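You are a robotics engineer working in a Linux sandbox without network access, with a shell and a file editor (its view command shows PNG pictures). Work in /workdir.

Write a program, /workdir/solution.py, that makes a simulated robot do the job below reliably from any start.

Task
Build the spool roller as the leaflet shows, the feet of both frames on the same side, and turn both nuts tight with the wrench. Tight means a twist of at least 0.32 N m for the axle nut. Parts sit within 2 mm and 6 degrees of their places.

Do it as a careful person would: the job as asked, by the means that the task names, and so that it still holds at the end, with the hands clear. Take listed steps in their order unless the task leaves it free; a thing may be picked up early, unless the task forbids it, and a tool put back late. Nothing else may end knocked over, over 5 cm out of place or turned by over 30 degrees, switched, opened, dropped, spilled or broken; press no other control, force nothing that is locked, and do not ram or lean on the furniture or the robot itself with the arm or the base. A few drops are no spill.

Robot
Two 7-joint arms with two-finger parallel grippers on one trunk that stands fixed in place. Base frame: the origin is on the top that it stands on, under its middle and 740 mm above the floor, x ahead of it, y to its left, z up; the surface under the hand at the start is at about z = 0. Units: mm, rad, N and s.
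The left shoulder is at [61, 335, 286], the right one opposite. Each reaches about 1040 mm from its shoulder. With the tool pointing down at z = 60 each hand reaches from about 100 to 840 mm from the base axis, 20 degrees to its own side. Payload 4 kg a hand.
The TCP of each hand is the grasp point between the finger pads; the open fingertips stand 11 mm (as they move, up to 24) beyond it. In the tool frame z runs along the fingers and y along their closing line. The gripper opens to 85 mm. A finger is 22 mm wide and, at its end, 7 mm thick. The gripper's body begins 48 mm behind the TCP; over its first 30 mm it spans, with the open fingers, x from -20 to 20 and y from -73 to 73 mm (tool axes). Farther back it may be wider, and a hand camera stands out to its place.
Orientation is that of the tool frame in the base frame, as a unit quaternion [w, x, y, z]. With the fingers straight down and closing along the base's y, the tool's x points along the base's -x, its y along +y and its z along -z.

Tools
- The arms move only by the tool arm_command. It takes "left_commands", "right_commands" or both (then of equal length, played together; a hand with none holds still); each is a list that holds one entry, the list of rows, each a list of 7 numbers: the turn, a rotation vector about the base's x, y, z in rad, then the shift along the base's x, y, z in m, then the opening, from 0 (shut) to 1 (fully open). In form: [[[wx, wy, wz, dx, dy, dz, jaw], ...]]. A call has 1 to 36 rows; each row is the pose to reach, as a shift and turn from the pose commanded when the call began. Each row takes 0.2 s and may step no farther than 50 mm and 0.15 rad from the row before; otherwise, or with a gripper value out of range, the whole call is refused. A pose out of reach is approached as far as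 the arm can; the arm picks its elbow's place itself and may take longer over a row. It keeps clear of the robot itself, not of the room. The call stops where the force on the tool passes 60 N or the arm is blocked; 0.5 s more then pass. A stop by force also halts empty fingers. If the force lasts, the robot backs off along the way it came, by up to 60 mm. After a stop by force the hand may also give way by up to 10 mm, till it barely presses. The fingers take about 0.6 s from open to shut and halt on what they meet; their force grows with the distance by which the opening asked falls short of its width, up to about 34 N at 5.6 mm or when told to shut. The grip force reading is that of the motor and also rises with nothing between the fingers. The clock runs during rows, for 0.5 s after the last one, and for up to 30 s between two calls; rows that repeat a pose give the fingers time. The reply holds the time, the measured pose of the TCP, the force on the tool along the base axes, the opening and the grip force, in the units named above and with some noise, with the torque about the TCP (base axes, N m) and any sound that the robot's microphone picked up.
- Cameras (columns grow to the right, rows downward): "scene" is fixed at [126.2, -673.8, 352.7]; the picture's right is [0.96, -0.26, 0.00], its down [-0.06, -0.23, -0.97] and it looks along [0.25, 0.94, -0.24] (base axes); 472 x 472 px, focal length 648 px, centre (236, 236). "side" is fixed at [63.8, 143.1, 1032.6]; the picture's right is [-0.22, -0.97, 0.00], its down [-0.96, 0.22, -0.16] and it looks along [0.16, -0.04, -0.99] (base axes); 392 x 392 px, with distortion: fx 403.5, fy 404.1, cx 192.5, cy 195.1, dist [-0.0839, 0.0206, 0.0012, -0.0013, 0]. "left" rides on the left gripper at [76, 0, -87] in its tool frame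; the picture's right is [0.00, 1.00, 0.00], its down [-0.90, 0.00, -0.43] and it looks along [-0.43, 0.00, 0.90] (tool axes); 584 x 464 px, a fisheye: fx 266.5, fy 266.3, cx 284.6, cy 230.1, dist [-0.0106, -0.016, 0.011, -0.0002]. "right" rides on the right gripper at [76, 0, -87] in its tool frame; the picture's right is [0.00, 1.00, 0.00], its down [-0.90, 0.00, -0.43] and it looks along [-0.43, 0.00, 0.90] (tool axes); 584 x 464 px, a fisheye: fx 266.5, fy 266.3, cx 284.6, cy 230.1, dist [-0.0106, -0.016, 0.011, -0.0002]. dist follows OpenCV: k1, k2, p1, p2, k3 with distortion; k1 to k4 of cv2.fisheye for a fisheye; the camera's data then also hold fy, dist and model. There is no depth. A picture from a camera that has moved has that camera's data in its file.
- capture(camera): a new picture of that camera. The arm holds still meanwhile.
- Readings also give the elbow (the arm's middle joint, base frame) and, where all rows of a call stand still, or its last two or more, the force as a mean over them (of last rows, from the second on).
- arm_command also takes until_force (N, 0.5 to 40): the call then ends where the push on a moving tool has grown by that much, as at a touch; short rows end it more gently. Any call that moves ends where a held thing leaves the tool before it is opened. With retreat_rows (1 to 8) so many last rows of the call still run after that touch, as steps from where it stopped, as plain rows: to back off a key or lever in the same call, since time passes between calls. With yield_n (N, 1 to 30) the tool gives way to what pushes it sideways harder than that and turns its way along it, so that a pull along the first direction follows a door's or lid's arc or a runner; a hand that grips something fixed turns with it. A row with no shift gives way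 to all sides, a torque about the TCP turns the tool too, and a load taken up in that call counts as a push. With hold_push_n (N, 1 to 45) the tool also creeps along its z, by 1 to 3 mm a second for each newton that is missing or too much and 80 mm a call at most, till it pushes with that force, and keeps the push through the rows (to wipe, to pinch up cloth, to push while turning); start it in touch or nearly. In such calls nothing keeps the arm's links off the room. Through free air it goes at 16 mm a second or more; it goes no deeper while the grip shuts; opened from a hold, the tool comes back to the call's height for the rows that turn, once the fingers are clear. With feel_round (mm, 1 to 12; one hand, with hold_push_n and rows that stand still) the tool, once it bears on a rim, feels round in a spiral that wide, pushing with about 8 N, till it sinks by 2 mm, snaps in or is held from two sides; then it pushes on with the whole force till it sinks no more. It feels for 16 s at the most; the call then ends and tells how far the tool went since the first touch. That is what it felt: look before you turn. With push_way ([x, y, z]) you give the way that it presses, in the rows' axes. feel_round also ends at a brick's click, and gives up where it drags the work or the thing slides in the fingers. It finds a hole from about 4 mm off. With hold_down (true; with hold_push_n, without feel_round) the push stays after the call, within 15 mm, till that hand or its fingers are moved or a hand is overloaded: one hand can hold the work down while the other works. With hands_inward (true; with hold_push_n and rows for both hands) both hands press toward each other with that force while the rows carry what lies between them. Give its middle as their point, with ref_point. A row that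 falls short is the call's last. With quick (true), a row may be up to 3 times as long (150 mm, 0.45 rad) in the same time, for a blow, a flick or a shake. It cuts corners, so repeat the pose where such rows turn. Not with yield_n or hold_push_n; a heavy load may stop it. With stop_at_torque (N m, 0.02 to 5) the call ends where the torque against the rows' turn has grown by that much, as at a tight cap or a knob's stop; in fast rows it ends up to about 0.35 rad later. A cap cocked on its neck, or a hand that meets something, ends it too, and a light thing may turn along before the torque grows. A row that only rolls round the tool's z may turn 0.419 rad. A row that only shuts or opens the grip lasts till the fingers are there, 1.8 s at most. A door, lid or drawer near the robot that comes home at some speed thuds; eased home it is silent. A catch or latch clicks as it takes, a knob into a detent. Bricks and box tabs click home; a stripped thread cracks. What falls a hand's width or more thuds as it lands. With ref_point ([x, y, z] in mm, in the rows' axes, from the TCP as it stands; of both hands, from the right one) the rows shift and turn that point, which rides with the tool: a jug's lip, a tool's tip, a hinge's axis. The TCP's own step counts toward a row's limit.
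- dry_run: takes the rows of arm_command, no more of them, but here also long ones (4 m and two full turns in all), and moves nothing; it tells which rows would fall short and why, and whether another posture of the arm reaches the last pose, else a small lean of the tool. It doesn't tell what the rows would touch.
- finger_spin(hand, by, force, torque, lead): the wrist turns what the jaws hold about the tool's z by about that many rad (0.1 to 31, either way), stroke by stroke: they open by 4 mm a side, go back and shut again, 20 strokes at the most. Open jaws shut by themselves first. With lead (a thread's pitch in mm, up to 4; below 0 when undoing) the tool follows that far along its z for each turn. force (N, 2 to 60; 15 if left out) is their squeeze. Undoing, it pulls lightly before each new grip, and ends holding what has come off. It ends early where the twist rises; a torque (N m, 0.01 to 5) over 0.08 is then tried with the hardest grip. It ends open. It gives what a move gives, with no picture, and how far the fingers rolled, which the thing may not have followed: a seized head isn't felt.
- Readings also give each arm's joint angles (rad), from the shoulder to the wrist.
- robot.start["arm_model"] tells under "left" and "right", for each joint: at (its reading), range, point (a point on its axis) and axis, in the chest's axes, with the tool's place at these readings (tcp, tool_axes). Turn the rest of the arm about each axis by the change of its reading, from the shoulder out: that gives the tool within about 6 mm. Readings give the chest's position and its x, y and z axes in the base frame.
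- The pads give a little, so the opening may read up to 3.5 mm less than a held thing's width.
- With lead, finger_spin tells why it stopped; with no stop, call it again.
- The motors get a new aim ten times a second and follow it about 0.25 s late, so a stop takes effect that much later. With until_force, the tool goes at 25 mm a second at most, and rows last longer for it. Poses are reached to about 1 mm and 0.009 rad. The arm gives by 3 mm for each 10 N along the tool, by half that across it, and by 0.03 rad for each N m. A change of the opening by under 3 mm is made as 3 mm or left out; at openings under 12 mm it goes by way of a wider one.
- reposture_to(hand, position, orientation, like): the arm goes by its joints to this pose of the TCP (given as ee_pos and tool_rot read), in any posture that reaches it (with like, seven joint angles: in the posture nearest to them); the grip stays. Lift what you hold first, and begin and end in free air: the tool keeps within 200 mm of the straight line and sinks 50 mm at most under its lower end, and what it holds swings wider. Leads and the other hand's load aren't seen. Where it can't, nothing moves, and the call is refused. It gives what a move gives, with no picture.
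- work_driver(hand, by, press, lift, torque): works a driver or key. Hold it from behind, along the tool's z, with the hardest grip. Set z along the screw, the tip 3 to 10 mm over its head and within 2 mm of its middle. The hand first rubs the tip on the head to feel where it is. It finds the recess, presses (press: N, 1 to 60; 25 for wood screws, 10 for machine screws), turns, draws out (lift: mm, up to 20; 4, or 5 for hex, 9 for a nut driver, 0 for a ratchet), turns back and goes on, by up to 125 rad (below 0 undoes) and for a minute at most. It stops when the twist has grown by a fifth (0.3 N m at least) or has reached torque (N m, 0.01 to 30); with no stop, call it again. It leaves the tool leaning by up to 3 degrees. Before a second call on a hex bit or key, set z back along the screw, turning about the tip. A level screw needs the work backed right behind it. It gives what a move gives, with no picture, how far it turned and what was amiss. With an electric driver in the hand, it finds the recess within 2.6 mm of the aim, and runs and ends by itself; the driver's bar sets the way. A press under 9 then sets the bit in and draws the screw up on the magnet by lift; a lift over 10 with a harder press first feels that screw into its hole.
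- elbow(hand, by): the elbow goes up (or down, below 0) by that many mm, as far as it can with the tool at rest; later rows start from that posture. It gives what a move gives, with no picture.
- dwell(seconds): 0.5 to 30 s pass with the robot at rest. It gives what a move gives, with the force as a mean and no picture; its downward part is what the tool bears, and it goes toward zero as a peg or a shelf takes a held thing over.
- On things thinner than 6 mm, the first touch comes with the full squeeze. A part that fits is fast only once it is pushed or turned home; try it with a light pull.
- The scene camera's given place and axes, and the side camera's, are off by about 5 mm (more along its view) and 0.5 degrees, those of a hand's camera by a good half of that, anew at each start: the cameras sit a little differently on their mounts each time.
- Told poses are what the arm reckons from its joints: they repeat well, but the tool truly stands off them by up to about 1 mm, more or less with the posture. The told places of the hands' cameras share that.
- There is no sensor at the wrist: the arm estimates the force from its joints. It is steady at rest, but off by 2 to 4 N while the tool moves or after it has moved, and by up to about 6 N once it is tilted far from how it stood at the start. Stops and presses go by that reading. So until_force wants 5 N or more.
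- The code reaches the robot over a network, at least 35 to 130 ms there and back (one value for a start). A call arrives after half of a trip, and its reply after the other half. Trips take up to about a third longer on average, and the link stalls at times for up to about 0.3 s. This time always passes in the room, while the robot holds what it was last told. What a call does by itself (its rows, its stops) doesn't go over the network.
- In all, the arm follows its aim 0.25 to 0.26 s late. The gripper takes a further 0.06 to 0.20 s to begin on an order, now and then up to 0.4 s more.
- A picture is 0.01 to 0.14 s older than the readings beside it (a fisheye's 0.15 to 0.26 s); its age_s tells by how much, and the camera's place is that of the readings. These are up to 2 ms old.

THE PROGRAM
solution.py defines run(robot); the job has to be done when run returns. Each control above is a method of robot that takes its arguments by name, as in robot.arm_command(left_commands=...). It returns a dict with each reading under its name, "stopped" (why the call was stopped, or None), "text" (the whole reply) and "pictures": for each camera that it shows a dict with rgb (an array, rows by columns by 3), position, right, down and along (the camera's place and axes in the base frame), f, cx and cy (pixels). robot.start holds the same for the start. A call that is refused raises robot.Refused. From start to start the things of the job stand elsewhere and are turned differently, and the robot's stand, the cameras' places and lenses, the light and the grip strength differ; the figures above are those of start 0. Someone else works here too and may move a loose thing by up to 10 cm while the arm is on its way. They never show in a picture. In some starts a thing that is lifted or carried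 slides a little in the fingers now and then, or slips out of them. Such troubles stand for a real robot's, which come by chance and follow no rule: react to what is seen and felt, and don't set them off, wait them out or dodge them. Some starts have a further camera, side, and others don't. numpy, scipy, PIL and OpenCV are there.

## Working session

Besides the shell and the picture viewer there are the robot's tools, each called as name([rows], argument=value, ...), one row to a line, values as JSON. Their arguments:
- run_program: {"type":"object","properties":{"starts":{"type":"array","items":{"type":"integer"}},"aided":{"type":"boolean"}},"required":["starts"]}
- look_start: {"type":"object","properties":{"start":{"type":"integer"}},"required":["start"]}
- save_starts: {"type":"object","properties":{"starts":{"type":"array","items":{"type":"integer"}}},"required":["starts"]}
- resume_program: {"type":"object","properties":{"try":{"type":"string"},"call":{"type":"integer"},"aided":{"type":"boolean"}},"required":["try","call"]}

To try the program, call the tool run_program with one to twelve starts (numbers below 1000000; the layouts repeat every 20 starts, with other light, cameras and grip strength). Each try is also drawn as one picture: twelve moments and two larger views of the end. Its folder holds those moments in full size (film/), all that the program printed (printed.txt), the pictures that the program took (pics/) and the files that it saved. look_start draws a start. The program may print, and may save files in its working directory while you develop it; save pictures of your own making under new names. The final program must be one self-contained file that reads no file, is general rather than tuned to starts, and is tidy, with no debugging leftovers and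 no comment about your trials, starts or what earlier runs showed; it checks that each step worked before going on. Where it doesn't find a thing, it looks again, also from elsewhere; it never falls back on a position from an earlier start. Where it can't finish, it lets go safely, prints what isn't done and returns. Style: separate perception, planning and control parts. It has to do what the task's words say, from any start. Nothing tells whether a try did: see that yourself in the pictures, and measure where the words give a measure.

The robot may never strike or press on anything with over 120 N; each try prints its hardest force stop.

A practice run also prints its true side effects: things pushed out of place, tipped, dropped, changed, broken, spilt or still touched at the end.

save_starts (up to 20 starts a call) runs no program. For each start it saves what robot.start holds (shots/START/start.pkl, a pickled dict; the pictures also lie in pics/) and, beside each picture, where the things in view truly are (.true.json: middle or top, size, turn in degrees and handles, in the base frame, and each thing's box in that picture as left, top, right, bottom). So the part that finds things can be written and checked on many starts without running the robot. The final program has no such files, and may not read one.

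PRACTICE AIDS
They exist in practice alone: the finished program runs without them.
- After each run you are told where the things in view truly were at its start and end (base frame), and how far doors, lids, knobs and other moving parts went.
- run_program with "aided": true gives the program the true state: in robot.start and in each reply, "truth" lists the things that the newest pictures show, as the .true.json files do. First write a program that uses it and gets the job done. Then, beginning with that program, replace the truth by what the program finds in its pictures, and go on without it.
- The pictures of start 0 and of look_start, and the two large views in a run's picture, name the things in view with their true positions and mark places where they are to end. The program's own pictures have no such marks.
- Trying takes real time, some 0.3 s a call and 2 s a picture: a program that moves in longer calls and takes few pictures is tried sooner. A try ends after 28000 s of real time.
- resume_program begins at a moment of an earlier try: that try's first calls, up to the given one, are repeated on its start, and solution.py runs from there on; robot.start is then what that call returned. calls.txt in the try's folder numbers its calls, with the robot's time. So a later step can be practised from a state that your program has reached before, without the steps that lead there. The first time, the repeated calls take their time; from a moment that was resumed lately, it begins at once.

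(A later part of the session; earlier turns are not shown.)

View /tmp/a.png

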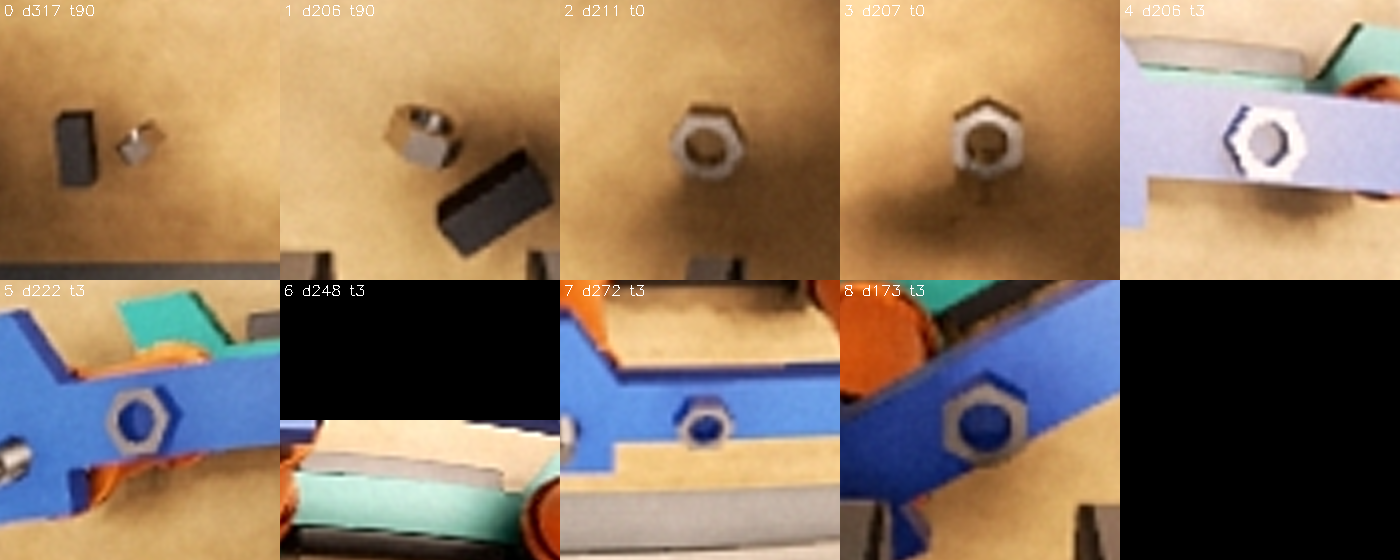

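```bash
cd /workdir; ls; wc -l src/*.py; cat build.sh; cat src/a_geometry.py
```

```text
__pycache__
build.sh
dev
pics
runs
shots
solution.py
src
src_v1
src_v2
src_v3
src_v3b
src_v4
src_v5
src_v6
start0
summ.py
   289 src/a_geometry.py
   597 src/b_perception.py
   497 src/c_planning.py
   155 src/d_control.py
   623 src/e_job.py
  2161 total
#!/bin/bash
# ./build.sh [extra files...]  -> solution.py
cd /workdir
python3 - "$@" <<'P'
import glob,sys
parts=[open(f).read().strip('\n') for f in sorted(glob.glob('src/[a-e]_*.py'))+sys.argv[1:]]
open('solution.py','w').write('\n\n\n'.join(parts)+'\n')
P
python3 -m py_compile solution.py && wc -l solution.py
"""Builds the spool roller from its kit and tightens both nuts with the spanner.

Lengths are in mm, angles in rad, forces in N; poses are in the robot's base frame.
The parts of this file: geometry and the kit, perception, planning, control, the job.
"""
import contextlib
import itertools
from dataclasses import dataclass, field, replace
from functools import cached_property, lru_cache

import cv2
import numpy as np
from scipy import ndimage
from scipy.spatial.transform import Rotation

# ======================================================================================
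# Geometry and the kit
# ======================================================================================

UP = np.array([0.0, 0.0, 1.0])
DEG = np.pi / 180


class Trouble(Exception):
    """A step did not work."""


class NoRoom(Trouble):
    """No pose is both in reach and clear for what is to be done at a place."""

    def __init__(self, what, place):
        super().__init__(f"found no way to {what}")
        self.place = place


def turn(vector):
    return Rotation.from_rotvec(np.asarray(vector, float)).as_matrix()


def turn_vector(matrix):
    return Rotation.from_matrix(matrix).as_rotvec()


def turn_z(angle):
    return turn(UP * angle)


def turn_y(angle):
    return turn([0, angle, 0])


def lying(yaw):
    """The axes of a part that has fallen over: its bore points along this yaw, and its y is up."""
    return turn_z(yaw) @ np.roll(np.eye(3), 1, axis=0)


def unit(vectors):
    return vectors / np.maximum(np.linalg.norm(vectors, axis=-1, keepdims=True), 1e-9)


def heading(vector):
    return np.arctan2(vector[1], vector[0])


def way(angle):
    return np.array([np.cos(angle), np.sin(angle), 0.0])


def wrap(angle, period=2 * np.pi):
    return (angle + period / 2) % period - period / 2


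def at_height(point, z):
    return np.array([point[0], point[1], z])


def apart(a, b):
    """Distance as seen from above."""
    return np.hypot(a[0] - b[0], a[1] - b[1])


class Prism:
    """A convex outline (counter-clockwise, in its body's xy plane) drawn out along z."""

    def __init__(self, outline, low, high):
        self.outline, self.low, self.high = np.array(outline, float), low, high
        count = len(self.outline)
        edges = np.roll(self.outline, -1, axis=0) - self.outline
        sides = unit(np.c_[edges[:, 1], -edges[:, 0], np.zeros(count)])
        self.normals = np.vstack([sides, UP, -UP])
        self.offsets = np.r_[np.sum(sides[:, :2] * self.outline, axis=1), high, -low]
        self.corners = np.vstack([np.c_[self.outline, np.full(count, z)] for z in (low, high)])

    def entry(self, eye, rays):
        """How far along each ray from the eye the prism begins; infinite where it is missed."""
        slope = rays @ self.normals.T
        along = (self.offsets - self.normals @ eye) / np.where(abs(slope) < 1e-9, 1e-9, slope)
        enter = np.where(slope < 0, along, -np.inf).max(axis=1)
        leave = np.where(slope >= 0, along, np.inf).min(axis=1)
        return np.where((enter <= leave + 1e-6) & (leave > 0), enter, np.inf)

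    def contour(self, eye, step):
        """Points of the silhouette seen from the eye: their tangents, their outward directions,
        and how wide the side face looks that lies between each of them and the nearer end face."""
        count = len(self.outline)
        facing = self.normals @ eye > self.offsets
        sides, here = facing[:count], np.arange(count)
        ahead = (here + 1) % count
        pairs = np.vstack([np.c_[here, ahead][sides != facing[count + 1]],
                           np.c_[here, ahead][sides != facing[count]] + count,
                           np.c_[here, here + count][sides != np.roll(sides, 1)]])
        starts, spans = self.corners[pairs[:, 0]], np.diff(self.corners[pairs], axis=1)[:, 0]
        shares = np.ceil(np.linalg.norm(spans, axis=1) / step).astype(int)
        edge = np.repeat(np.arange(len(pairs)), shares)
        part = (np.arange(len(edge)) - np.repeat(np.cumsum(shares) - shares, shares) + 0.5) / shares[edge]
        points, tangents = starts[edge] + part[:, None] * spans[edge], unit(spans[edge])
        outward = unit(np.cross(tangents, points - eye))
        outward *= np.sign(np.sum(outward * (points - self.corners.mean(axis=0)), axis=1))[:, None]
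        farther = facing[count] & (points[:, 2] == self.low) | facing[count + 1] & (points[:, 2] == self.high)
        return points, tangents, outward, farther * (self.high - self.low) * abs(outward[:, 2])


def circle(radius, count):
    angles = np.arange(count) * 2 * np.pi / count
    return radius * np.c_[np.cos(angles), np.sin(angles), np.zeros(count)]


def disc(radius, low, high, x=0.0, y=0.0, corners=24):
    return Prism(circle(radius, corners)[:, :2] + [x, y], low, high)


def box(x, y, z):
    return Prism([(x[0], y[0]), (x[1], y[0]), (x[1], y[1]), (x[0], y[1])], *z)


def frame_plate():
    """Either frame: x runs through its two holes, and its feet point along -y."""
    foot = np.array([(48.0, -32), (72, -32), (64, -14), (36, -14)])
    return [box((36, 64), (-14, 14), (-4, 4)), box((-64, -36), (-14, 14), (-4, 4)),
            box((-36, 36), (-14, 4), (-4, 4)), Prism(foot, -4, 4), Prism(foot[::-1] * [-1, 1], -4, 4)]


def on_handle(points):
    """Points given from the spanner's ring along its handle, in the axes of its jaw."""
    return (np.asarray(points, float) - JAW_PLACE) @ turn_z(JAW_ANGLE)[:2, :2]


def spanner_head(thick):
    """The open jaw, or only its upper face: the origin lies where a nut sits in it, and x points out of it."""
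    pieces = []
    for flat in np.array([90, 150, 210, 270]) * DEG:        # it lies behind four flats of the nut
        angles = flat + np.linspace(-1, 1, 11) * np.arccos((6.85 + 1.5 * np.cos(flat)) / 15)
        outline = 15 * np.c_[np.cos(angles), np.sin(angles)] - [1.5, 0]
        pieces.append(Prism(np.minimum(outline, [11.0, np.inf]), -2.5 if thick else 2.5, 2.5))
    return pieces


def spanner(thick):
    stations = [(8, 5.8), (30, 5.2), (70, 5.6), (110, 6.8), (138, 9.4)]
    pieces = [(on_handle([(a, -p), (b, -q), (b, q), (a, p)]), 2) for (a, p), (b, q) in zip(stations, stations[1:])]
    pieces.append((on_handle(circle(10.4, 24)[:, :2]), 4.5))
    return [Prism(outline, -half if thick else half, half) for outline, half in pieces] + spanner_head(thick)


@dataclass(eq=False)
class Kind:
    name: str
    colour: str             # the colour feature that sets it off
    seen: list              # the prisms that show this colour
    solid: list             # the prisms that take up room
    height: float = 0.0
    width: float = 0.0      # between the fingers
    holders: tuple = ()     # where the board has a peg or rest for it: x, y, height of its middle, yaw
    holes: tuple = ()       # rims in its upper face inside which the colour ends
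    covers: tuple = ()      # those of its solid prisms that may hide the coloured ones

    @cached_property
    def corners(self):
        return np.vstack([prism.corners for prism in self.solid])


BOARD_TOP = 14.0
AXLE_TIP = 126.0
AXLE_X = (-50.0, 50.0)
THREAD_PITCH = 1.25
JAW_PLACE = np.array([150.0, 2.0])      # from the middle of the spanner's ring, along and across its handle
JAW_ANGLE = 15 * DEG

AXLES = [disc(4, 4, 108, x, corners=12) for x in AXLE_X]
NEST = [box(x, y, (-4, 3)) for x, y in (((-31, 31), (4.3, 12)), ((-31, 31), (-22, -14.3)),
                                        ((64.3, 72), (-13, 10)), ((-72, -64.3), (-13, 10)))]
SPOOL = [disc(18, -34, -30), disc(15, -30, 30), disc(18, 30, 34)]
AXLE_FRAME = Kind("axle frame", "teal", frame_plate(), frame_plate() + AXLES + NEST, 8, covers=(*AXLES, *NEST))
SIDE_FRAME = Kind("side frame", "blue", frame_plate(), frame_plate(), 8, 18, ((200, 75, 28, 0),))
SPACER = Kind("spacer", "yellow", [disc(6.5, -4, 4)], [disc(6.5, -4, 4)], 8, 13,
              tuple((x, -74.5, 18, 0) for x in (-135.5, -180, -224.5, -269)))
ROLLER = Kind("roller", "orange", SPOOL, SPOOL, 68, 36)
BEARING = Kind("bearing", "red", [disc(9.1, 3.5, 3.5)], [disc(11, -3.5, 3.5)], 7, 22,
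               tuple((x, -15, 22.5, 0) for x in (-118, -168, -218, -268)), (disc(6.1, 3.5, 3.5),))
NUT = Kind("nut", "steel", [disc(7.5, 3.25, 3.25, corners=6)], [disc(7.5, -3.25, 3.25, corners=6)], 6.5, 13,
           tuple((x, 0, 25.25, 30 * DEG) for x in (150, 205)))
SPANNER = Kind("spanner", "steel", spanner(False), spanner(True), 9, 13.5, ((269, -67, 28, JAW_ANGLE),),
               (disc(7.2, 4.5, 4.5, *on_handle([0, 0])),))
PLANK = box((-300, 300), (-110, 110), (-7, 7))
FIXTURES = ([disc(3.5, 7, 18, x, y, 8) for x, y, *_ in BEARING.holders + NUT.holders]
            + [disc(3.5, 7, 15, x, y, 8) for x, y, *_ in SPACER.holders]
            + [box((x - 5, x + 5), (-81, -55), (7, 19)) for x in (160, 228)]
            + [box((x - 5, x + 5), (57, 83), (7, 17)) for x in (178, 222)])
BOARD = Kind("board", "wood", [PLANK], [PLANK, *FIXTURES], BOARD_TOP)

# The leaflet's steps: each kind of part with the height of its middle, and where along the frame it goes.
STEPS = [(SPACER, 26.0, AXLE_X), (BEARING, 33.5, AXLE_X), (ROLLER, 65.0, AXLE_X), (BEARING, 96.5, AXLE_X),
         (SPACER, 104.0, AXLE_X), (SIDE_FRAME, 112.0, (0.0,)), (NUT, 119.25, AXLE_X)]


@dataclass(eq=False)
class Body:
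    kind: Kind
    place: np.ndarray
    axes: np.ndarray
    score: float = 0.0      # how well it matched the pictures
    shown: float = 0.0      # and what share of its outline the best of them showed
    views: tuple = ()       # those pictures

    def to_world(self, points):
        return np.asarray(points, float) @ self.axes.T + self.place

    def to_local(self, points):
        return (points - self.place) @ self.axes

    def corners(self):
        return self.to_world(self.kind.corners)

    def entry(self, eye, rays, prisms=None):
        eye, rays = self.to_local(eye), rays @ self.axes
        return np.min([prism.entry(eye, rays) for prism in prisms or self.kind.solid], axis=0)

    def within(self, carrier):
        """The same body in the axes of something that has a place and axes."""
        return replace(self, place=(self.place - carrier.place) @ carrier.axes, axes=carrier.axes.T @ self.axes)

    def carried_by(self, carrier):
        return replace(self, place=carrier.axes @ self.place + carrier.place, axes=carrier.axes @ self.axes)

    @property
    def upright(self):
        return abs(self.axes[2, 2]) > 0.9

    @property
    def yaw(self):
        return heading(self.axes[:, 0])


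def on_spanner(body, station):
    """The point of a spanner's handle that lies so far from its ring."""
    return body.to_world([*on_handle([station, 0]), 0])


def handle_heading(body):
    return heading(on_spanner(body, 1) - on_spanner(body, 0))


def beyond_board(board, points):
    """How far points lie outside the board as seen from above; below zero where they are over it."""
    return np.max(abs(board.to_local(points)[..., :2]) - PLANK.outline.max(axis=0), axis=-1)


def tops_around(bodies, point, radius, far=1e5):
    """How high the bodies reach on a circle round a point, as seen from above."""
    eye = at_height(point, far)
    rays = unit(point + circle(radius, 6) - eye)
    return np.maximum(far - np.min([body.entry(eye, rays) for body in bodies], axis=0), 0)


def finger_reach(width):
    """How far the fingertips stand beyond the TCP at this opening."""
    return np.sqrt(57.5 ** 2 - (width / 2 - 5.6) ** 2) - 33.1


def finger_boxes(width, wider=0.0):
    """Pads, finger backs and links from this opening to a wider one, as ranges along the tool's x, y and z."""
    tip, inner, outer = finger_reach(width), width / 2, max(width, wider) / 2
    one_side = [((-11, 11), (inner, outer + 7.5), (tip - 18, tip)),
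                ((-12, 12), (inner, outer + 15), (tip - 38, tip - 18)),
                ((-19, 19), (inner, outer + 31), (tip - 60, tip - 38)),
                ((-20, 20), (0, max(outer + 31, 62)), (-100, min(tip - 60, -42)))]
    return [(x, side, z) for x, y, z in one_side for side in (y, (-y[1], -y[0]))]
```

```bash
cd /workdir; cat src/b_perception.py | head -520
```

```text
# ======================================================================================
# Perception
# ======================================================================================

COLOURS = {
    "teal": lambda r, g, b: g - r - 0.7 * np.maximum(b - g, 0),
    "blue": lambda r, g, b: b - np.maximum(g, r),
    "orange": lambda r, g, b: r - 0.7 * g - 0.3 * b,
    "yellow": lambda r, g, b: np.minimum(r, g) - b - abs(r - g),
    "dim yellow": lambda r, g, b: 200 * (np.minimum(r, g) - b - 0.6 * abs(r - g)) / (r + g + b + 40) - 0.4 * b,
    "red": lambda r, g, b: r - g - 0.6 * np.maximum(g - b, 0),
    "wood": lambda r, g, b: 300 * (r - b) / (r + b + 30),
    "steel": lambda r, g, b: 300 * (b - r) / (r + b + 30),
    "not blue": lambda r, g, b: 0.75 * (r + g - b),
    "hue": lambda r, g, b: r - b,
    "light": lambda r, g, b: (r + g) / 2,
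    "dark": lambda r, g, b: -(r + g + b) / 3,
    "dim red": lambda r, g, b: 2 * COLOURS["red"](r, g, b),
}
EITHER_WAY = {"hue"}        # features that may rise or fall at an edge
LEAST_LEVEL = {"yellow": 0.0, "dim yellow": -20.0, "red": 30.0}     # what a feature has to reach just inside an edge
SHADED = {SPACER: replace(SPACER, colour="dark"), BEARING: replace(BEARING, colour="dim red"),
          NUT: replace(NUT, colour="dark", seen=NUT.solid),
          SPANNER: replace(SPANNER, colour="hue", seen=spanner_head(False), holes=())}      # parts between the fingers
NUT_ON_FRAME = replace(NUT, colour="not blue", seen=[disc(7.1, 3.25, 3.25)])       # however it is turned
TOP_FLAT = [box((-3.75, 3.75), (6.3, 6.5), (-3.25, 3.25))]      # all that shows of a nut on edge: its slopes mirror the board
LEDGES = (22.0, 99.5, 116.0)    # a small part that falls may come to rest on a frame or on a mounted roller
CLEAR_EDGE = 10.0       # fall of a colour feature per pixel that counts as a full edge
FIELD_OF_VIEW = 60 * DEG


class Mount:
    """How a camera sits on its hand: place and axes (as rows) in the tool frame."""

    def __init__(self, picture, tcp, tool):
        self.told_axes = np.array([picture[k] for k in ("right", "down", "along")]) @ tool
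        self.axes = self.told_axes
        self.place = (np.array(picture["position"]) - tcp) @ tool


class View:
    """A picture of a hand's fisheye camera, with the pose and opening of that hand."""

    def __init__(self, picture, tcp, width, mount):
        told = np.array([picture[k] for k in ("right", "down", "along")])
        self.tool = Rotation.from_matrix(told.T @ mount.told_axes).as_matrix()
        self.tcp, self.mount = np.array(tcp, float), mount
        self.rgb = np.asarray(picture["rgb"])
        self.focal = np.array([picture["f"], picture["fy"]])
        self.centre = np.array([picture["cx"], picture["cy"]])
        self.bend = np.r_[np.array(picture["dist"], float)[::-1], 1.0]
        fingers = Kind("fingers", "", [], [box(*ranges) for ranges in finger_boxes(width)])
        self.hand = [Body(fingers, self.tcp, self.tool)]
        self.features = {}

    @property
    def eye(self):
        return self.tcp + self.tool @ self.mount.place

    @property
    def axes(self):
        return self.mount.axes @ self.tool.T

    def project(self, points):
        local = (points - self.eye) @ self.axes.T
        aside = np.maximum(np.hypot(local[..., 0], local[..., 1]), 1e-9)
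        angle = np.arctan2(aside, local[..., 2])
        scale = angle * np.polyval(self.bend, np.minimum(angle, 1.5) ** 2) / aside
        return self.centre + self.focal * local[..., :2] * scale[..., None]

    def rays(self, pixels):
        flat = (pixels - self.centre) / self.focal
        angle = bent = np.linalg.norm(flat, axis=-1, keepdims=True)
        for _ in range(4):
            angle = bent / np.polyval(self.bend, angle ** 2)
        return np.concatenate([unit(flat) * np.sin(angle), np.cos(angle)], axis=-1) @ self.axes

    def on_level(self, pixels, z):
        rays = self.rays(pixels)
        return self.eye + rays * (z - self.eye[2]) / np.minimum(rays[..., 2:], -0.05)

    def shows(self, points, others=()):
        """Which points are in the picture and not hidden by the hand or by the other bodies."""
        pixels, rays = self.project(points), unit(points - self.eye)
        size = np.array(self.rgb.shape[1::-1])
        free = (rays @ self.axes[2] > np.cos(FIELD_OF_VIEW)) & np.all((pixels > 4) & (pixels < size - 5), axis=1)
        distance = np.linalg.norm(points - self.eye, axis=1)
        for body in [*self.hand, *others]:
            corners = body.corners()
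            middle = corners.mean(axis=0)
            near = free & (np.linalg.norm(np.cross(rays, middle - self.eye), axis=1)
                           < np.linalg.norm(corners - middle, axis=1).max())
            if near.any():
                free[near] = body.entry(self.eye, rays[near]) > distance[near] - 1.5
        return free

    def feature(self, colour):
        if colour not in self.features:
            smooth = cv2.GaussianBlur(self.rgb.astype(np.float32), (0, 0), 0.7)
            self.features[colour] = COLOURS[colour](*np.moveaxis(smooth, 2, 0))
        return self.features[colour]

    def sample(self, colour, pixels):
        return ndimage.map_coordinates(self.feature(colour), [pixels[..., 1], pixels[..., 0]], order=1, mode="nearest")


@dataclass
class Edges:
    """Silhouette points of a body, each with the edge that was found for it in a view."""
    view: View
    points: np.ndarray
    normals: np.ndarray
    found: np.ndarray
    strength: np.ndarray
    weight: np.ndarray
    shown: float

    def misses(self, body):
        return np.sum((self.view.project(body.to_world(self.points)) - self.found) * self.normals, axis=1)


def find_edges(body, view, others, reach):
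    """Looks across the body's visible silhouette for the fall of its colour, up to reach pixels off."""
    eye = body.to_local(view.eye)
    pixel = np.linalg.norm(eye) / view.focal[0]
    step = pixel * (8 if body.kind is BOARD else 2)
    seen = TOP_FLAT if body.kind is NUT and not body.upright else body.kind.seen
    contours = [(*prism.contour(eye, step), False) for prism in seen]
    for rim in body.kind.holes:
        if unit(eye)[2] > 0.7:
            points, tangents, outward, side = rim.contour(eye, step)
            contours.append((points, tangents, -outward, side, True))
    points, tangents, outward, side = (np.concatenate([c[k] for c in contours]) for k in range(4))
    outside, inside = (body.to_world(points + off * pixel * outward) for off in (1.5, -1.5))
    keep = np.concatenate([np.full(len(c[0]), c[4]) for c in contours])
    keep |= np.isinf(body.entry(view.eye, unit(outside - view.eye), seen))
    if body.kind.covers:
        for probe in (outside, body.to_world(points)):
            keep &= body.entry(view.eye, unit(probe - view.eye), body.kind.covers) > np.linalg.norm(probe - view.eye, axis=1)
    whole = max(keep.sum(), 1)
    keep &= view.shows(np.vstack([outside, inside]), others).reshape(2, -1).all(axis=0)
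    points = points[keep]
    pixels = view.project(body.to_world(points))
    along = unit(view.project(body.to_world(points + 0.1 * tangents[keep])) - pixels)
    normals = np.c_[along[:, 1], -along[:, 0]]
    normals *= np.sign(np.sum(normals * (view.project(outside[keep]) - pixels), axis=1))[:, None]

    colour = "dim yellow" if body.kind is SPACER and not body.upright else body.kind.colour     # its ends are in shade
    steps = np.arange(-reach - 1, reach + 1.1, 0.5)
    profile = view.sample(colour, pixels[:, None] + steps[:, None] * normals[:, None])
    fall, steps = profile[:, :-2] - profile[:, 2:], steps[1:-1]
    fall = abs(fall) if colour in EITHER_WAY else fall
    best = 1 + np.argmax((fall * np.exp(-0.5 * (steps / reach) ** 2))[:, 1:-1], axis=1)
    before, peak, after = (fall[np.arange(len(fall)), best + k] for k in (-1, 0, 1))
    shift = steps[best] + np.clip(0.25 * (after - before) / np.maximum(2 * peak - before - after, 1e-3), -0.5, 0.5)
    level = profile[np.arange(len(fall)), best - 1]
    strength = np.clip(peak / CLEAR_EDGE, 0, 1) * (level > LEAST_LEVEL.get(colour, -np.inf))
    blurred = (side[keep] > 0.5 * pixel) & (side[keep] < 4 * pixel)     # two edges that run into one
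    return Edges(view, points, normals, pixels + shift[:, None] * normals, strength,
                 strength ** 2 * np.where(blurred, 0.15, 1), len(points) / whole)


def moved(body, change):
    return replace(body, place=body.place + change[:3], axes=turn(change[3:6]) @ body.axes)


def settle(misses_at, start, weights, reach):
    """Robust least squares for unknowns that are scaled to a plausible size of one about zero."""
    x = start.copy()
    for _ in range(3):
        misses = misses_at(x)
        slopes = np.array([(misses_at(x + step) - misses) / 1e-3 for step in np.eye(len(x)) * 1e-3]).T
        trust = weights / (1 + (3 * misses / reach) ** 2)
        x -= np.linalg.solve(slopes.T @ (trust[:, None] * slopes) + np.eye(len(x)), slopes.T @ (trust * misses) + x)
    return x


def fit(body, views, slack, others=(), reaches=(6, 3, 2), riders=()):
    """Moves a body till its silhouettes lie on the edges in the views, and scores the match from 0 to 1.

    slack tells how far it may plausibly shift along and turn about x, y and z. Riders move with it."""
    def group(trial):
        carrier = moved(body, trial * slack)
        return [carrier] + [rider.carried_by(carrier) for rider in riders]

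    def misses_at(trial):
        there = group(trial)
        return np.concatenate([e.misses(there[k]) for k, e in edges])

    x, slack = np.zeros(6), np.array(slack, float)
    for reach in reaches:
        members = group(x)
        edges = [(k, find_edges(member, view, [*others, *members[:k], *members[k + 1:]], reach))
                 for k, member in enumerate(members) for view in views]
        edges = [(k, e) for k, e in edges if len(e.points) >= 8]
        if not edges:
            return replace(body, score=0.0)
        x = settle(misses_at, x, np.concatenate([e.weight for _, e in edges]), reach)
    strength = np.concatenate([e.strength for _, e in edges])
    return replace(group(x)[0], score=np.mean(strength * np.exp(-0.5 * misses_at(x) ** 2)),
                   shown=max(e.shown for _, e in edges), views=tuple(views))


def calibrate(mount, views, bodies, others):
    """Corrects a camera's mount so that views from all round agree on where these level bodies lie."""
    place, axes = mount.place, mount.axes

    def apply(x):
        mount.place, mount.axes = place + 2 * x[:3], axes @ turn(0.3 * DEG * x[3:6])
        return [moved(body, [5 * dx, 5 * dy, 0, 0, 0, 0.02 * spin])
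                for body, (dx, dy, spin, _) in zip(bodies, x[6:].reshape(-1, 4))]

    x = np.zeros(6 + 4 * len(bodies))
    for reach in (9, 5, 3, 2, 2):
        edges = [(k, find_edges(body, view, others, reach)) for k, body in enumerate(apply(x)) for view in views]

        def misses_at(trial):
            there = apply(trial)
            return np.concatenate([e.misses(there[k]) + 0.3 * trial[9 + 4 * k] for k, e in edges])
        x = settle(misses_at, x, np.concatenate([e.weight for _, e in edges]), reach)
    return apply(x)


def patches(view, colour, board):
    """The pixels of each patch in which a colour stands out from its surroundings."""
    feature = view.feature(colour)
    if colour in ("yellow", "red", "steel"):
        around = cv2.medianBlur(np.clip(feature + 128, 0, 255).astype(np.uint8), 61) - 128.0
        if colour == "yellow":      # against the table, the board's wood is yellowish too
            around = np.maximum(around, ndimage.maximum_filter(around, 61) - 10)
        mask = feature - around > (np.maximum(-0.35 * around, 10) if colour == "steel" else 24)
    else:
        mask = feature / (view.rgb.max(axis=2) + 30.0) > {"orange": 0.42, "blue": 0.13, "teal": 0.08}[colour]
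    if colour == "steel":
        mask[rows, columns] = beyond_board(board, view.on_level(np.c_[columns, rows], BOARD_TOP)) < -2
    bridge = np.ones((9, 9) if colour == "teal" else (3, 3))       # an axle may cross its frame
    labels = cv2.connectedComponents(cv2.morphologyEx(mask.astype(np.uint8), cv2.MORPH_CLOSE, bridge))[1]
    groups = ndimage.value_indices(labels, ignore_value=0).values()
    return [np.c_[columns, rows].astype(float) for rows, columns in groups if len(rows) >= 10]


def lying_guesses(kind, middle, yaw=0.0):
    return [Body(kind, middle, lying(yaw + k * 45 * DEG)) for k in range(4)]


def bears(floor, place, board, others):
    """Whether there is something to rest on at this height and place."""
    if floor in LEDGES:
        return any(abs(tops_around(others, place, 3) - floor) < 1.6)
    return board is None or (beyond_board(board, place) < 5 if floor else -5 < beyond_board(board, place) < 220)


def guesses(kind, view, pixels, board, others):
    """The poses in which a part of this kind, resting on the board, the table or a ledge, could make this patch."""
    size = np.ptp(kind.corners, axis=0)
    face = np.mean([(prism.low + prism.high) / 2 for prism in kind.seen])
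    floors = (BOARD_TOP, 0.0, *(LEDGES if size.max() < 30 else ())) if board else (BOARD_TOP,)
    for floor, fallen in itertools.product(floors, (False, True) if kind in (SPACER, ROLLER, NUT) else (False,)):
        z = floor + (kind.width if fallen else kind.height) / 2
        points = view.on_level(pixels, z + (kind.width / 2 if fallen and kind is NUT else face))
        middle = at_height(points.mean(axis=0), z)
        if not bears(floor, middle, board, others) or (fallen and kind is NUT and floor in LEDGES):
            continue
        long = np.linalg.eigh(np.cov(points[:, :2].T))[1][:, 1]
        along, yaw = (points - middle)[:, :2] @ long, heading(long)
        if not (0.7 if size[0] > 100 else 0.25) < np.ptp(along) / np.hypot(size[0], kind.height) < 1.6:
            continue
        if fallen:
            yield from lying_guesses(kind, middle, yaw)
        elif kind is SPANNER:
            for inset, end, side in itertools.product((-8, 1, 10, 19), (1, -1), (1, -1)):      # turned over, it is mirrored
                axes = turn_z(heading(end * long)) @ np.diag([1, side, 1])
                yield Body(kind, middle + axes @ [max(end * along) - inset, JAW_PLACE[1], 0], axes @ turn_z(JAW_ANGLE))
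        elif kind in (AXLE_FRAME, SIDE_FRAME):
            yield from (Body(kind, middle + turn_z(a) @ [0, 8, 0], turn_z(a)) for a in (yaw, yaw + np.pi))
        else:
            yield from (Body(kind, middle, turn_z(a * DEG)) for a in ((0, 20, 40) if kind is NUT else (0,)))


def slack_of(body, shift=4.0, lift=0.0):
    """How a part may differ from a guess: a lying roller may also rest aslant on an edge."""
    if body.kind is ROLLER and not body.upright:
        return shift, shift, 5 * lift, 0.1 * lift, 0.1 * lift, 0.2
    spins = not body.upright or body.kind not in (SPACER, BEARING, ROLLER)
    return shift, shift, lift, 0, 0, 0.2 * spins


def best_of(bodies):
    return max(bodies, key=lambda body: body.score, default=None)


def lying_spacer(spacer, views, others):
    """Refits a spacer as lying, whichever way its bore may point."""
    trials = lying_guesses(SPACER, spacer.place, heading(spacer.axes[:, 2]))
    return max((fit(body, views, slack_of(body, 2), others, (4, 3, 2)) for body in trials),
               key=lambda body: body.score + 0.1 * abs(body.axes[:, 2] @ spacer.axes[:, 2]))


def spacer_attitude(spacer, views, board, others):
    """Refits a spacer as standing or as lying, by whether its dark bore shows from above."""
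    view = max(views, key=lambda v: v.shows(spacer.place[None], others)[0] * unit(v.eye - spacer.place)[2])
    floor = spacer.place[2] - (SPACER.height if spacer.upright else SPACER.width) / 2
    standing = Body(SPACER, at_height(spacer.place, floor + SPACER.height / 2), np.eye(3))
    face = fit(standing, [view], slack_of(standing, 2), others, (4, 2))
    rim, bore = (view.sample("light", view.project(face.place + circle(r, 12) + 4 * UP)) for r in (5.4, 2))
    on_peg = any(apart(board.to_world([x, y, 0]), face.place) < 4 for x, y, *_ in SPACER.holders)
    if on_peg or np.median(rim) - bore.mean() > 20:
        return fit(face, views, slack_of(face, 2), others, (3, 2))
    return lying_spacer(replace(spacer, place=at_height(face.place, floor + SPACER.width / 2)), views, others)


def nut_on_frame(nut, view, others):
    """A nut as seen from above on the side frame, or None: its corners show as a sixfold swell of its outline."""
    seen = fit(replace(nut, kind=NUT_ON_FRAME), [view], (1.5, 1.5, 0, 0, 0, 0), others)
    ring, radii, top = circle(1, 72), np.arange(5.6, 8.9, 0.2), seen.place + NUT.height / 2 * UP
    profiles = view.sample(NUT_ON_FRAME.colour, view.project(top + radii[:, None, None] * ring))
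    falls = np.maximum(-np.diff(profiles, axis=0), 0) ** 2
    outline = radii[:-1] @ falls / np.maximum(falls.sum(axis=0), 1e-6)
    trust = np.minimum(np.sqrt(falls.sum(axis=0)) / 5, 1) * view.shows(top + 8.5 * ring, others)
    waves = np.array([np.ones(len(ring))] + [wave(k * heading(ring.T)) for k in (1, 2, 6) for wave in (np.cos, np.sin)])
    swell = np.linalg.lstsq((waves * trust).T, outline * trust, rcond=None)[0][-2:]
    if seen.score < 0.4 or np.linalg.norm(swell) < 0.15:
        return None
    return Body(NUT, seen.place, turn_z(heading(swell) / 6))


def spanner_in_hand(held, view):
    """Where in the tool frame a held spanner's jaw is seen, or None. It sways aside under load, and may sag."""
    hand = view.hand[0]
    trials = (fit(replace(held, kind=SHADED[SPANNER], place=held.place + [0, aside, lower]).carried_by(hand),
                  [view], (2, 2, 2, 0, 0, 0), (), (5, 3, 2)).within(hand)
              for aside, lower in itertools.product((0, -3, 3, -6), (0, -4, 4, -8, 8)))
    seen = max(trials, key=lambda body: body.score - 0.01 * np.linalg.norm(body.place - held.place))
    return replace(seen, kind=SPANNER) if seen.score > 0.36 else None


def overlap(body, other):
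    """Whether a body's middle lies in another one, or so close to it that both cannot be there."""
    local = other.to_local(body.place)
    return any(np.max(p.normals @ local - p.offsets) < 2.5 for p in other.kind.solid if p is not PLANK)


def look_alikes(kind, body):
    """Those prisms of a known body that may be taken for a part of this kind, or hide one."""
    if body.kind is kind or body.kind.name == "fingers":
        return body.kind.solid
    return {BOARD: FIXTURES, AXLE_FRAME: AXLES + NEST}.get(body.kind, []) if kind is NUT else []


def search(kind, views, board, others, least=0.55):
    """All parts of a kind that the views show apart from the other bodies, the best match first."""
    found = []
    for view in views:
        for pixels in patches(view, kind.colour, board):
            ray = view.rays(pixels.mean(axis=0, keepdims=True))
            if any(np.isfinite(body.entry(view.eye, ray, look_alikes(kind, body))[0])
                   for body in [*found, *view.hand, *others] if look_alikes(kind, body)):
                continue
            trials = (fit(body, [view], slack_of(body), others, (6, 3)) for body in guesses(kind, view, pixels, board, others))
            trials = [t for t in trials if t.score > 0.4 and not any(overlap(t, body) for body in others)]
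            trials = sorted(trials, key=lambda t: -t.score)[:6]
            best = best_of(fit(t, views, slack_of(t, 2, 0.3), others, (3, 2)) for t in trials)
            if best and kind.colour == "steel" and (best.shown < 0.6 or np.linalg.norm(view.eye - best.place) > 375):
                continue        # grey things are easily mistaken from afar
            if best and best.score > least:
                found.append(spacer_attitude(best, views, board, others) if kind is SPACER else best)
    found.sort(key=lambda body: -body.score)
    return [body for k, body in enumerate(found)
            if all(apart(body.place, better.place) > 0.8 * max(kind.width, 13) for better in found[:k])]


def on_or_off_board(part, earlier, board, others):
    """Near the board's edge, one view does not tell whether a part rests on it or on the table: earlier ones decide."""
    eye, above = part.views[0].eye, part.place[2] - part.corners()[:, 2].min()
    places = {floor: eye + (part.place - eye) * (floor + above - eye[2]) / (part.place[2] - eye[2]) for floor in (0.0, BOARD_TOP)}
    best = best_of(fit(replace(part, place=place), [*part.views, *earlier], slack_of(part, 1), others, (3, 2))
                   for floor, place in places.items() if bears(floor, place, board, others))
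    return fit(best, part.views, slack_of(best, 1), others, (3, 2)) if best and best.score > 0.45 else part


def beside_board(part, board):
    """A part on the table, moved out of the board if it was seen to reach into that."""
    local = board.to_local(part.place)
    across = np.argmax(abs(local[:2]) - PLANK.outline.max(axis=0))
    lacking = max(-beyond_board(board, part.corners()).min(), 0)
    return replace(part, place=part.place + min(lacking, 1.5) * np.sign(local[across]) * board.axes[:, across])


def board_under(frame, views, others):
    """The board, whose nest in the middle holds the axle frame."""
    guess = Body(BOARD, at_height(frame.place, BOARD_TOP / 2), turn_z(frame.yaw))
    return fit(guess, views, (5, 5, 0, 0, 0, 0.02), others)


@dataclass
class Slope:
    """A board that leans, as the leaflet does: its foot line and how it rises behind that."""
    foot: np.ndarray
    back: np.ndarray
    rise: float
    half_width: float

    def heights(self, points, top=290.0):
        depth = (points - self.foot) @ self.back
        inside = (abs((points - self.foot) @ np.cross(UP, self.back)) < self.half_width) & (depth < 1.3 * top / self.rise)
        return np.where(inside, np.clip(depth * self.rise, 0, top), 0)


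def raised_points(views, board):
    """Marks that stand above the table beside the board, triangulated from pairs of views."""
    sift, points = cv2.SIFT_create(1500), [np.zeros((0, 3))]
    marks = [(view, *sift.detectAndCompute(cv2.cvtColor(view.rgb, cv2.COLOR_RGB2GRAY), None)) for view in views]
    for (a, keys_a, looks_a), (b, keys_b, looks_b) in itertools.combinations(marks, 2):
        pairs = [m for m, n in cv2.BFMatcher().knnMatch(looks_a, looks_b, k=2) if m.distance < 0.8 * n.distance]
        if np.linalg.norm(a.eye - b.eye) < 50 or not pairs:
            continue
        from_a = a.rays(np.array([keys_a[m.queryIdx].pt for m in pairs]))
        from_b = b.rays(np.array([keys_b[m.trainIdx].pt for m in pairs]))
        across = np.cross(from_a, from_b)
        spread = np.maximum(np.linalg.norm(across, axis=1), 1e-6)
        distance = np.sum(np.cross(b.eye - a.eye, from_b) * across, axis=1) / spread ** 2
        good = (spread > 0.12) & (distance > 100) & (distance < 700) & (abs(across @ (b.eye - a.eye)) < 2 * spread)
        points.append(a.eye + from_a[good] * distance[good, None])
    points = np.vstack(points)
    return points[(points[:, 2] > 10) & (points[:, 2] < 300) & (beyond_board(board, points) > 15)]


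def find_leaflet(views, board):
    """The leaflet's face, as the steep plane that holds most of the raised marks."""
    points, best = raised_points(views, board), np.zeros((0, 3))
    chance = np.random.default_rng(0)
    for _ in range(600 if len(points) > 10 else 0):
        a, b, c = points[chance.choice(len(points), 3, replace=False)]
        normal = unit(np.cross(b - a, c - a))
        on = abs((points - a) @ normal) < 3
        if 0.2 < abs(normal[2]) < 0.85 and on.sum() > len(best):
            best = points[on]
    if len(best) < 25:
        return None
    middle = np.median(best, axis=0)
    best = best[np.linalg.norm(best - middle, axis=1) < 350]
    middle = best.mean(axis=0)
    normal = np.linalg.eigh(np.cov(best.T))[1][:, 0]
    normal *= np.sign(normal[2])
    back, rise = -unit(at_height(normal, 0)), np.hypot(*normal[:2]) / normal[2]
    side = np.cross(UP, back)
    left, right = np.percentile((best - middle) @ side, [1, 99])
    foot = at_height(middle, 0) - back * middle[2] / rise + side * (left + right) / 2
    return Slope(foot, back, rise, max(right - left, 420) / 2 + 45)


class Scene:
    """What is known of the table: board, axle frame, leaflet, the loose parts and those mounted."""

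    def __init__(self):
        self.board = self.frame = self.leaflet = None
        self.loose = []
        self.mounted = []       # in the frame's own axes
        self.emptied = []       # holders whose part has been taken
        self.doubted = []       # places where a part seemed to be, and then was not

    def bodies(self, without=None):
        fixed = [self.board, self.frame] + [part.carried_by(self.frame) for part in self.mounted] if self.frame else []
        return [body for body in fixed + self.loose if body is not without]

    def parts(self, kind):
        return [body for body in self.loose if body.kind is kind]

    def due(self, kind):
        """How many parts of a kind are still to be used."""
        total = sum(len(places) for step, _, places in STEPS if step is kind) or 1
        return total - sum(part.kind is kind for part in self.mounted)

    def seat(self, kind, z, x):
        """A part as it would sit on the frame, in the frame's own axes."""
        return Body(kind, np.array([x, 0, z - BOARD_TOP - AXLE_FRAME.height / 2]), np.eye(3))

    def holder(self, kind, holder):
        x, y, z, yaw = holder
        return Body(kind, at_height(self.board.to_world([x, y, 0]), z), turn_z(self.board.yaw + yaw))

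    def move_frame(self, frame):
        """Takes the frame to be there; the board and what lies on it go with it."""
        def along(body):
            return body.within(self.frame).carried_by(frame)
        for part in self.loose:
            if beyond_board(self.board, part.place) < 0:
                part.place, part.axes = along(part).place, along(part).axes
        self.board, self.frame = along(self.board), frame

    def find_frame(self, views):
        """Finds the axle frame and the board under it anywhere in the views; tells whether that worked."""
        frames = [fit(guess, views, (2, 2, 0, 0, 0, 0.02), (), (3, 2), self.mounted)
                  for guess in search(AXLE_FRAME, views, None, [], 0.4)]
        frame = best_of(frames)
        board = board_under(frame, views, []) if frame and frame.score > 0.5 else None
        if board is None or board.score < 0.3:
            return False
        if self.frame:
            self.move_frame(frame)
        self.frame, self.board = frame, board
        return True

    def refit_frame(self, view, others=()):
        """Corrects the frame's place by a close view of it and of what it carries; tells whether it is still there."""
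        board = fit(self.board, [view], (2, 2, 0, 0, 0, 0.01), [*self.bodies(without=self.board), *others])
        axes = board.axes if board.score > 0.5 else self.board.axes     # the board's long edges show the turn best
        riders = [part for part in self.mounted if part.kind is not NUT]
        frame = fit(replace(self.frame, axes=axes), [view], (2, 2, 0, 0, 0, 0.008), [*self.loose, *others], riders=riders)
        if frame.score > 0.45:
            self.frame, self.board = frame, Body(BOARD, at_height(frame.place, self.board.place[2]), axes)
        return frame.score > 0.45

    def find_parts(self, kind, views, patience=0):
        """Looks for missing parts of a kind, on their holders and elsewhere; with patience, also where it was in vain before."""
        def worth_a_try(part):
            return sum(apart(part.place, place) < 6 for place in self.doubted) <= patience

        for holder in kind.holders:
```

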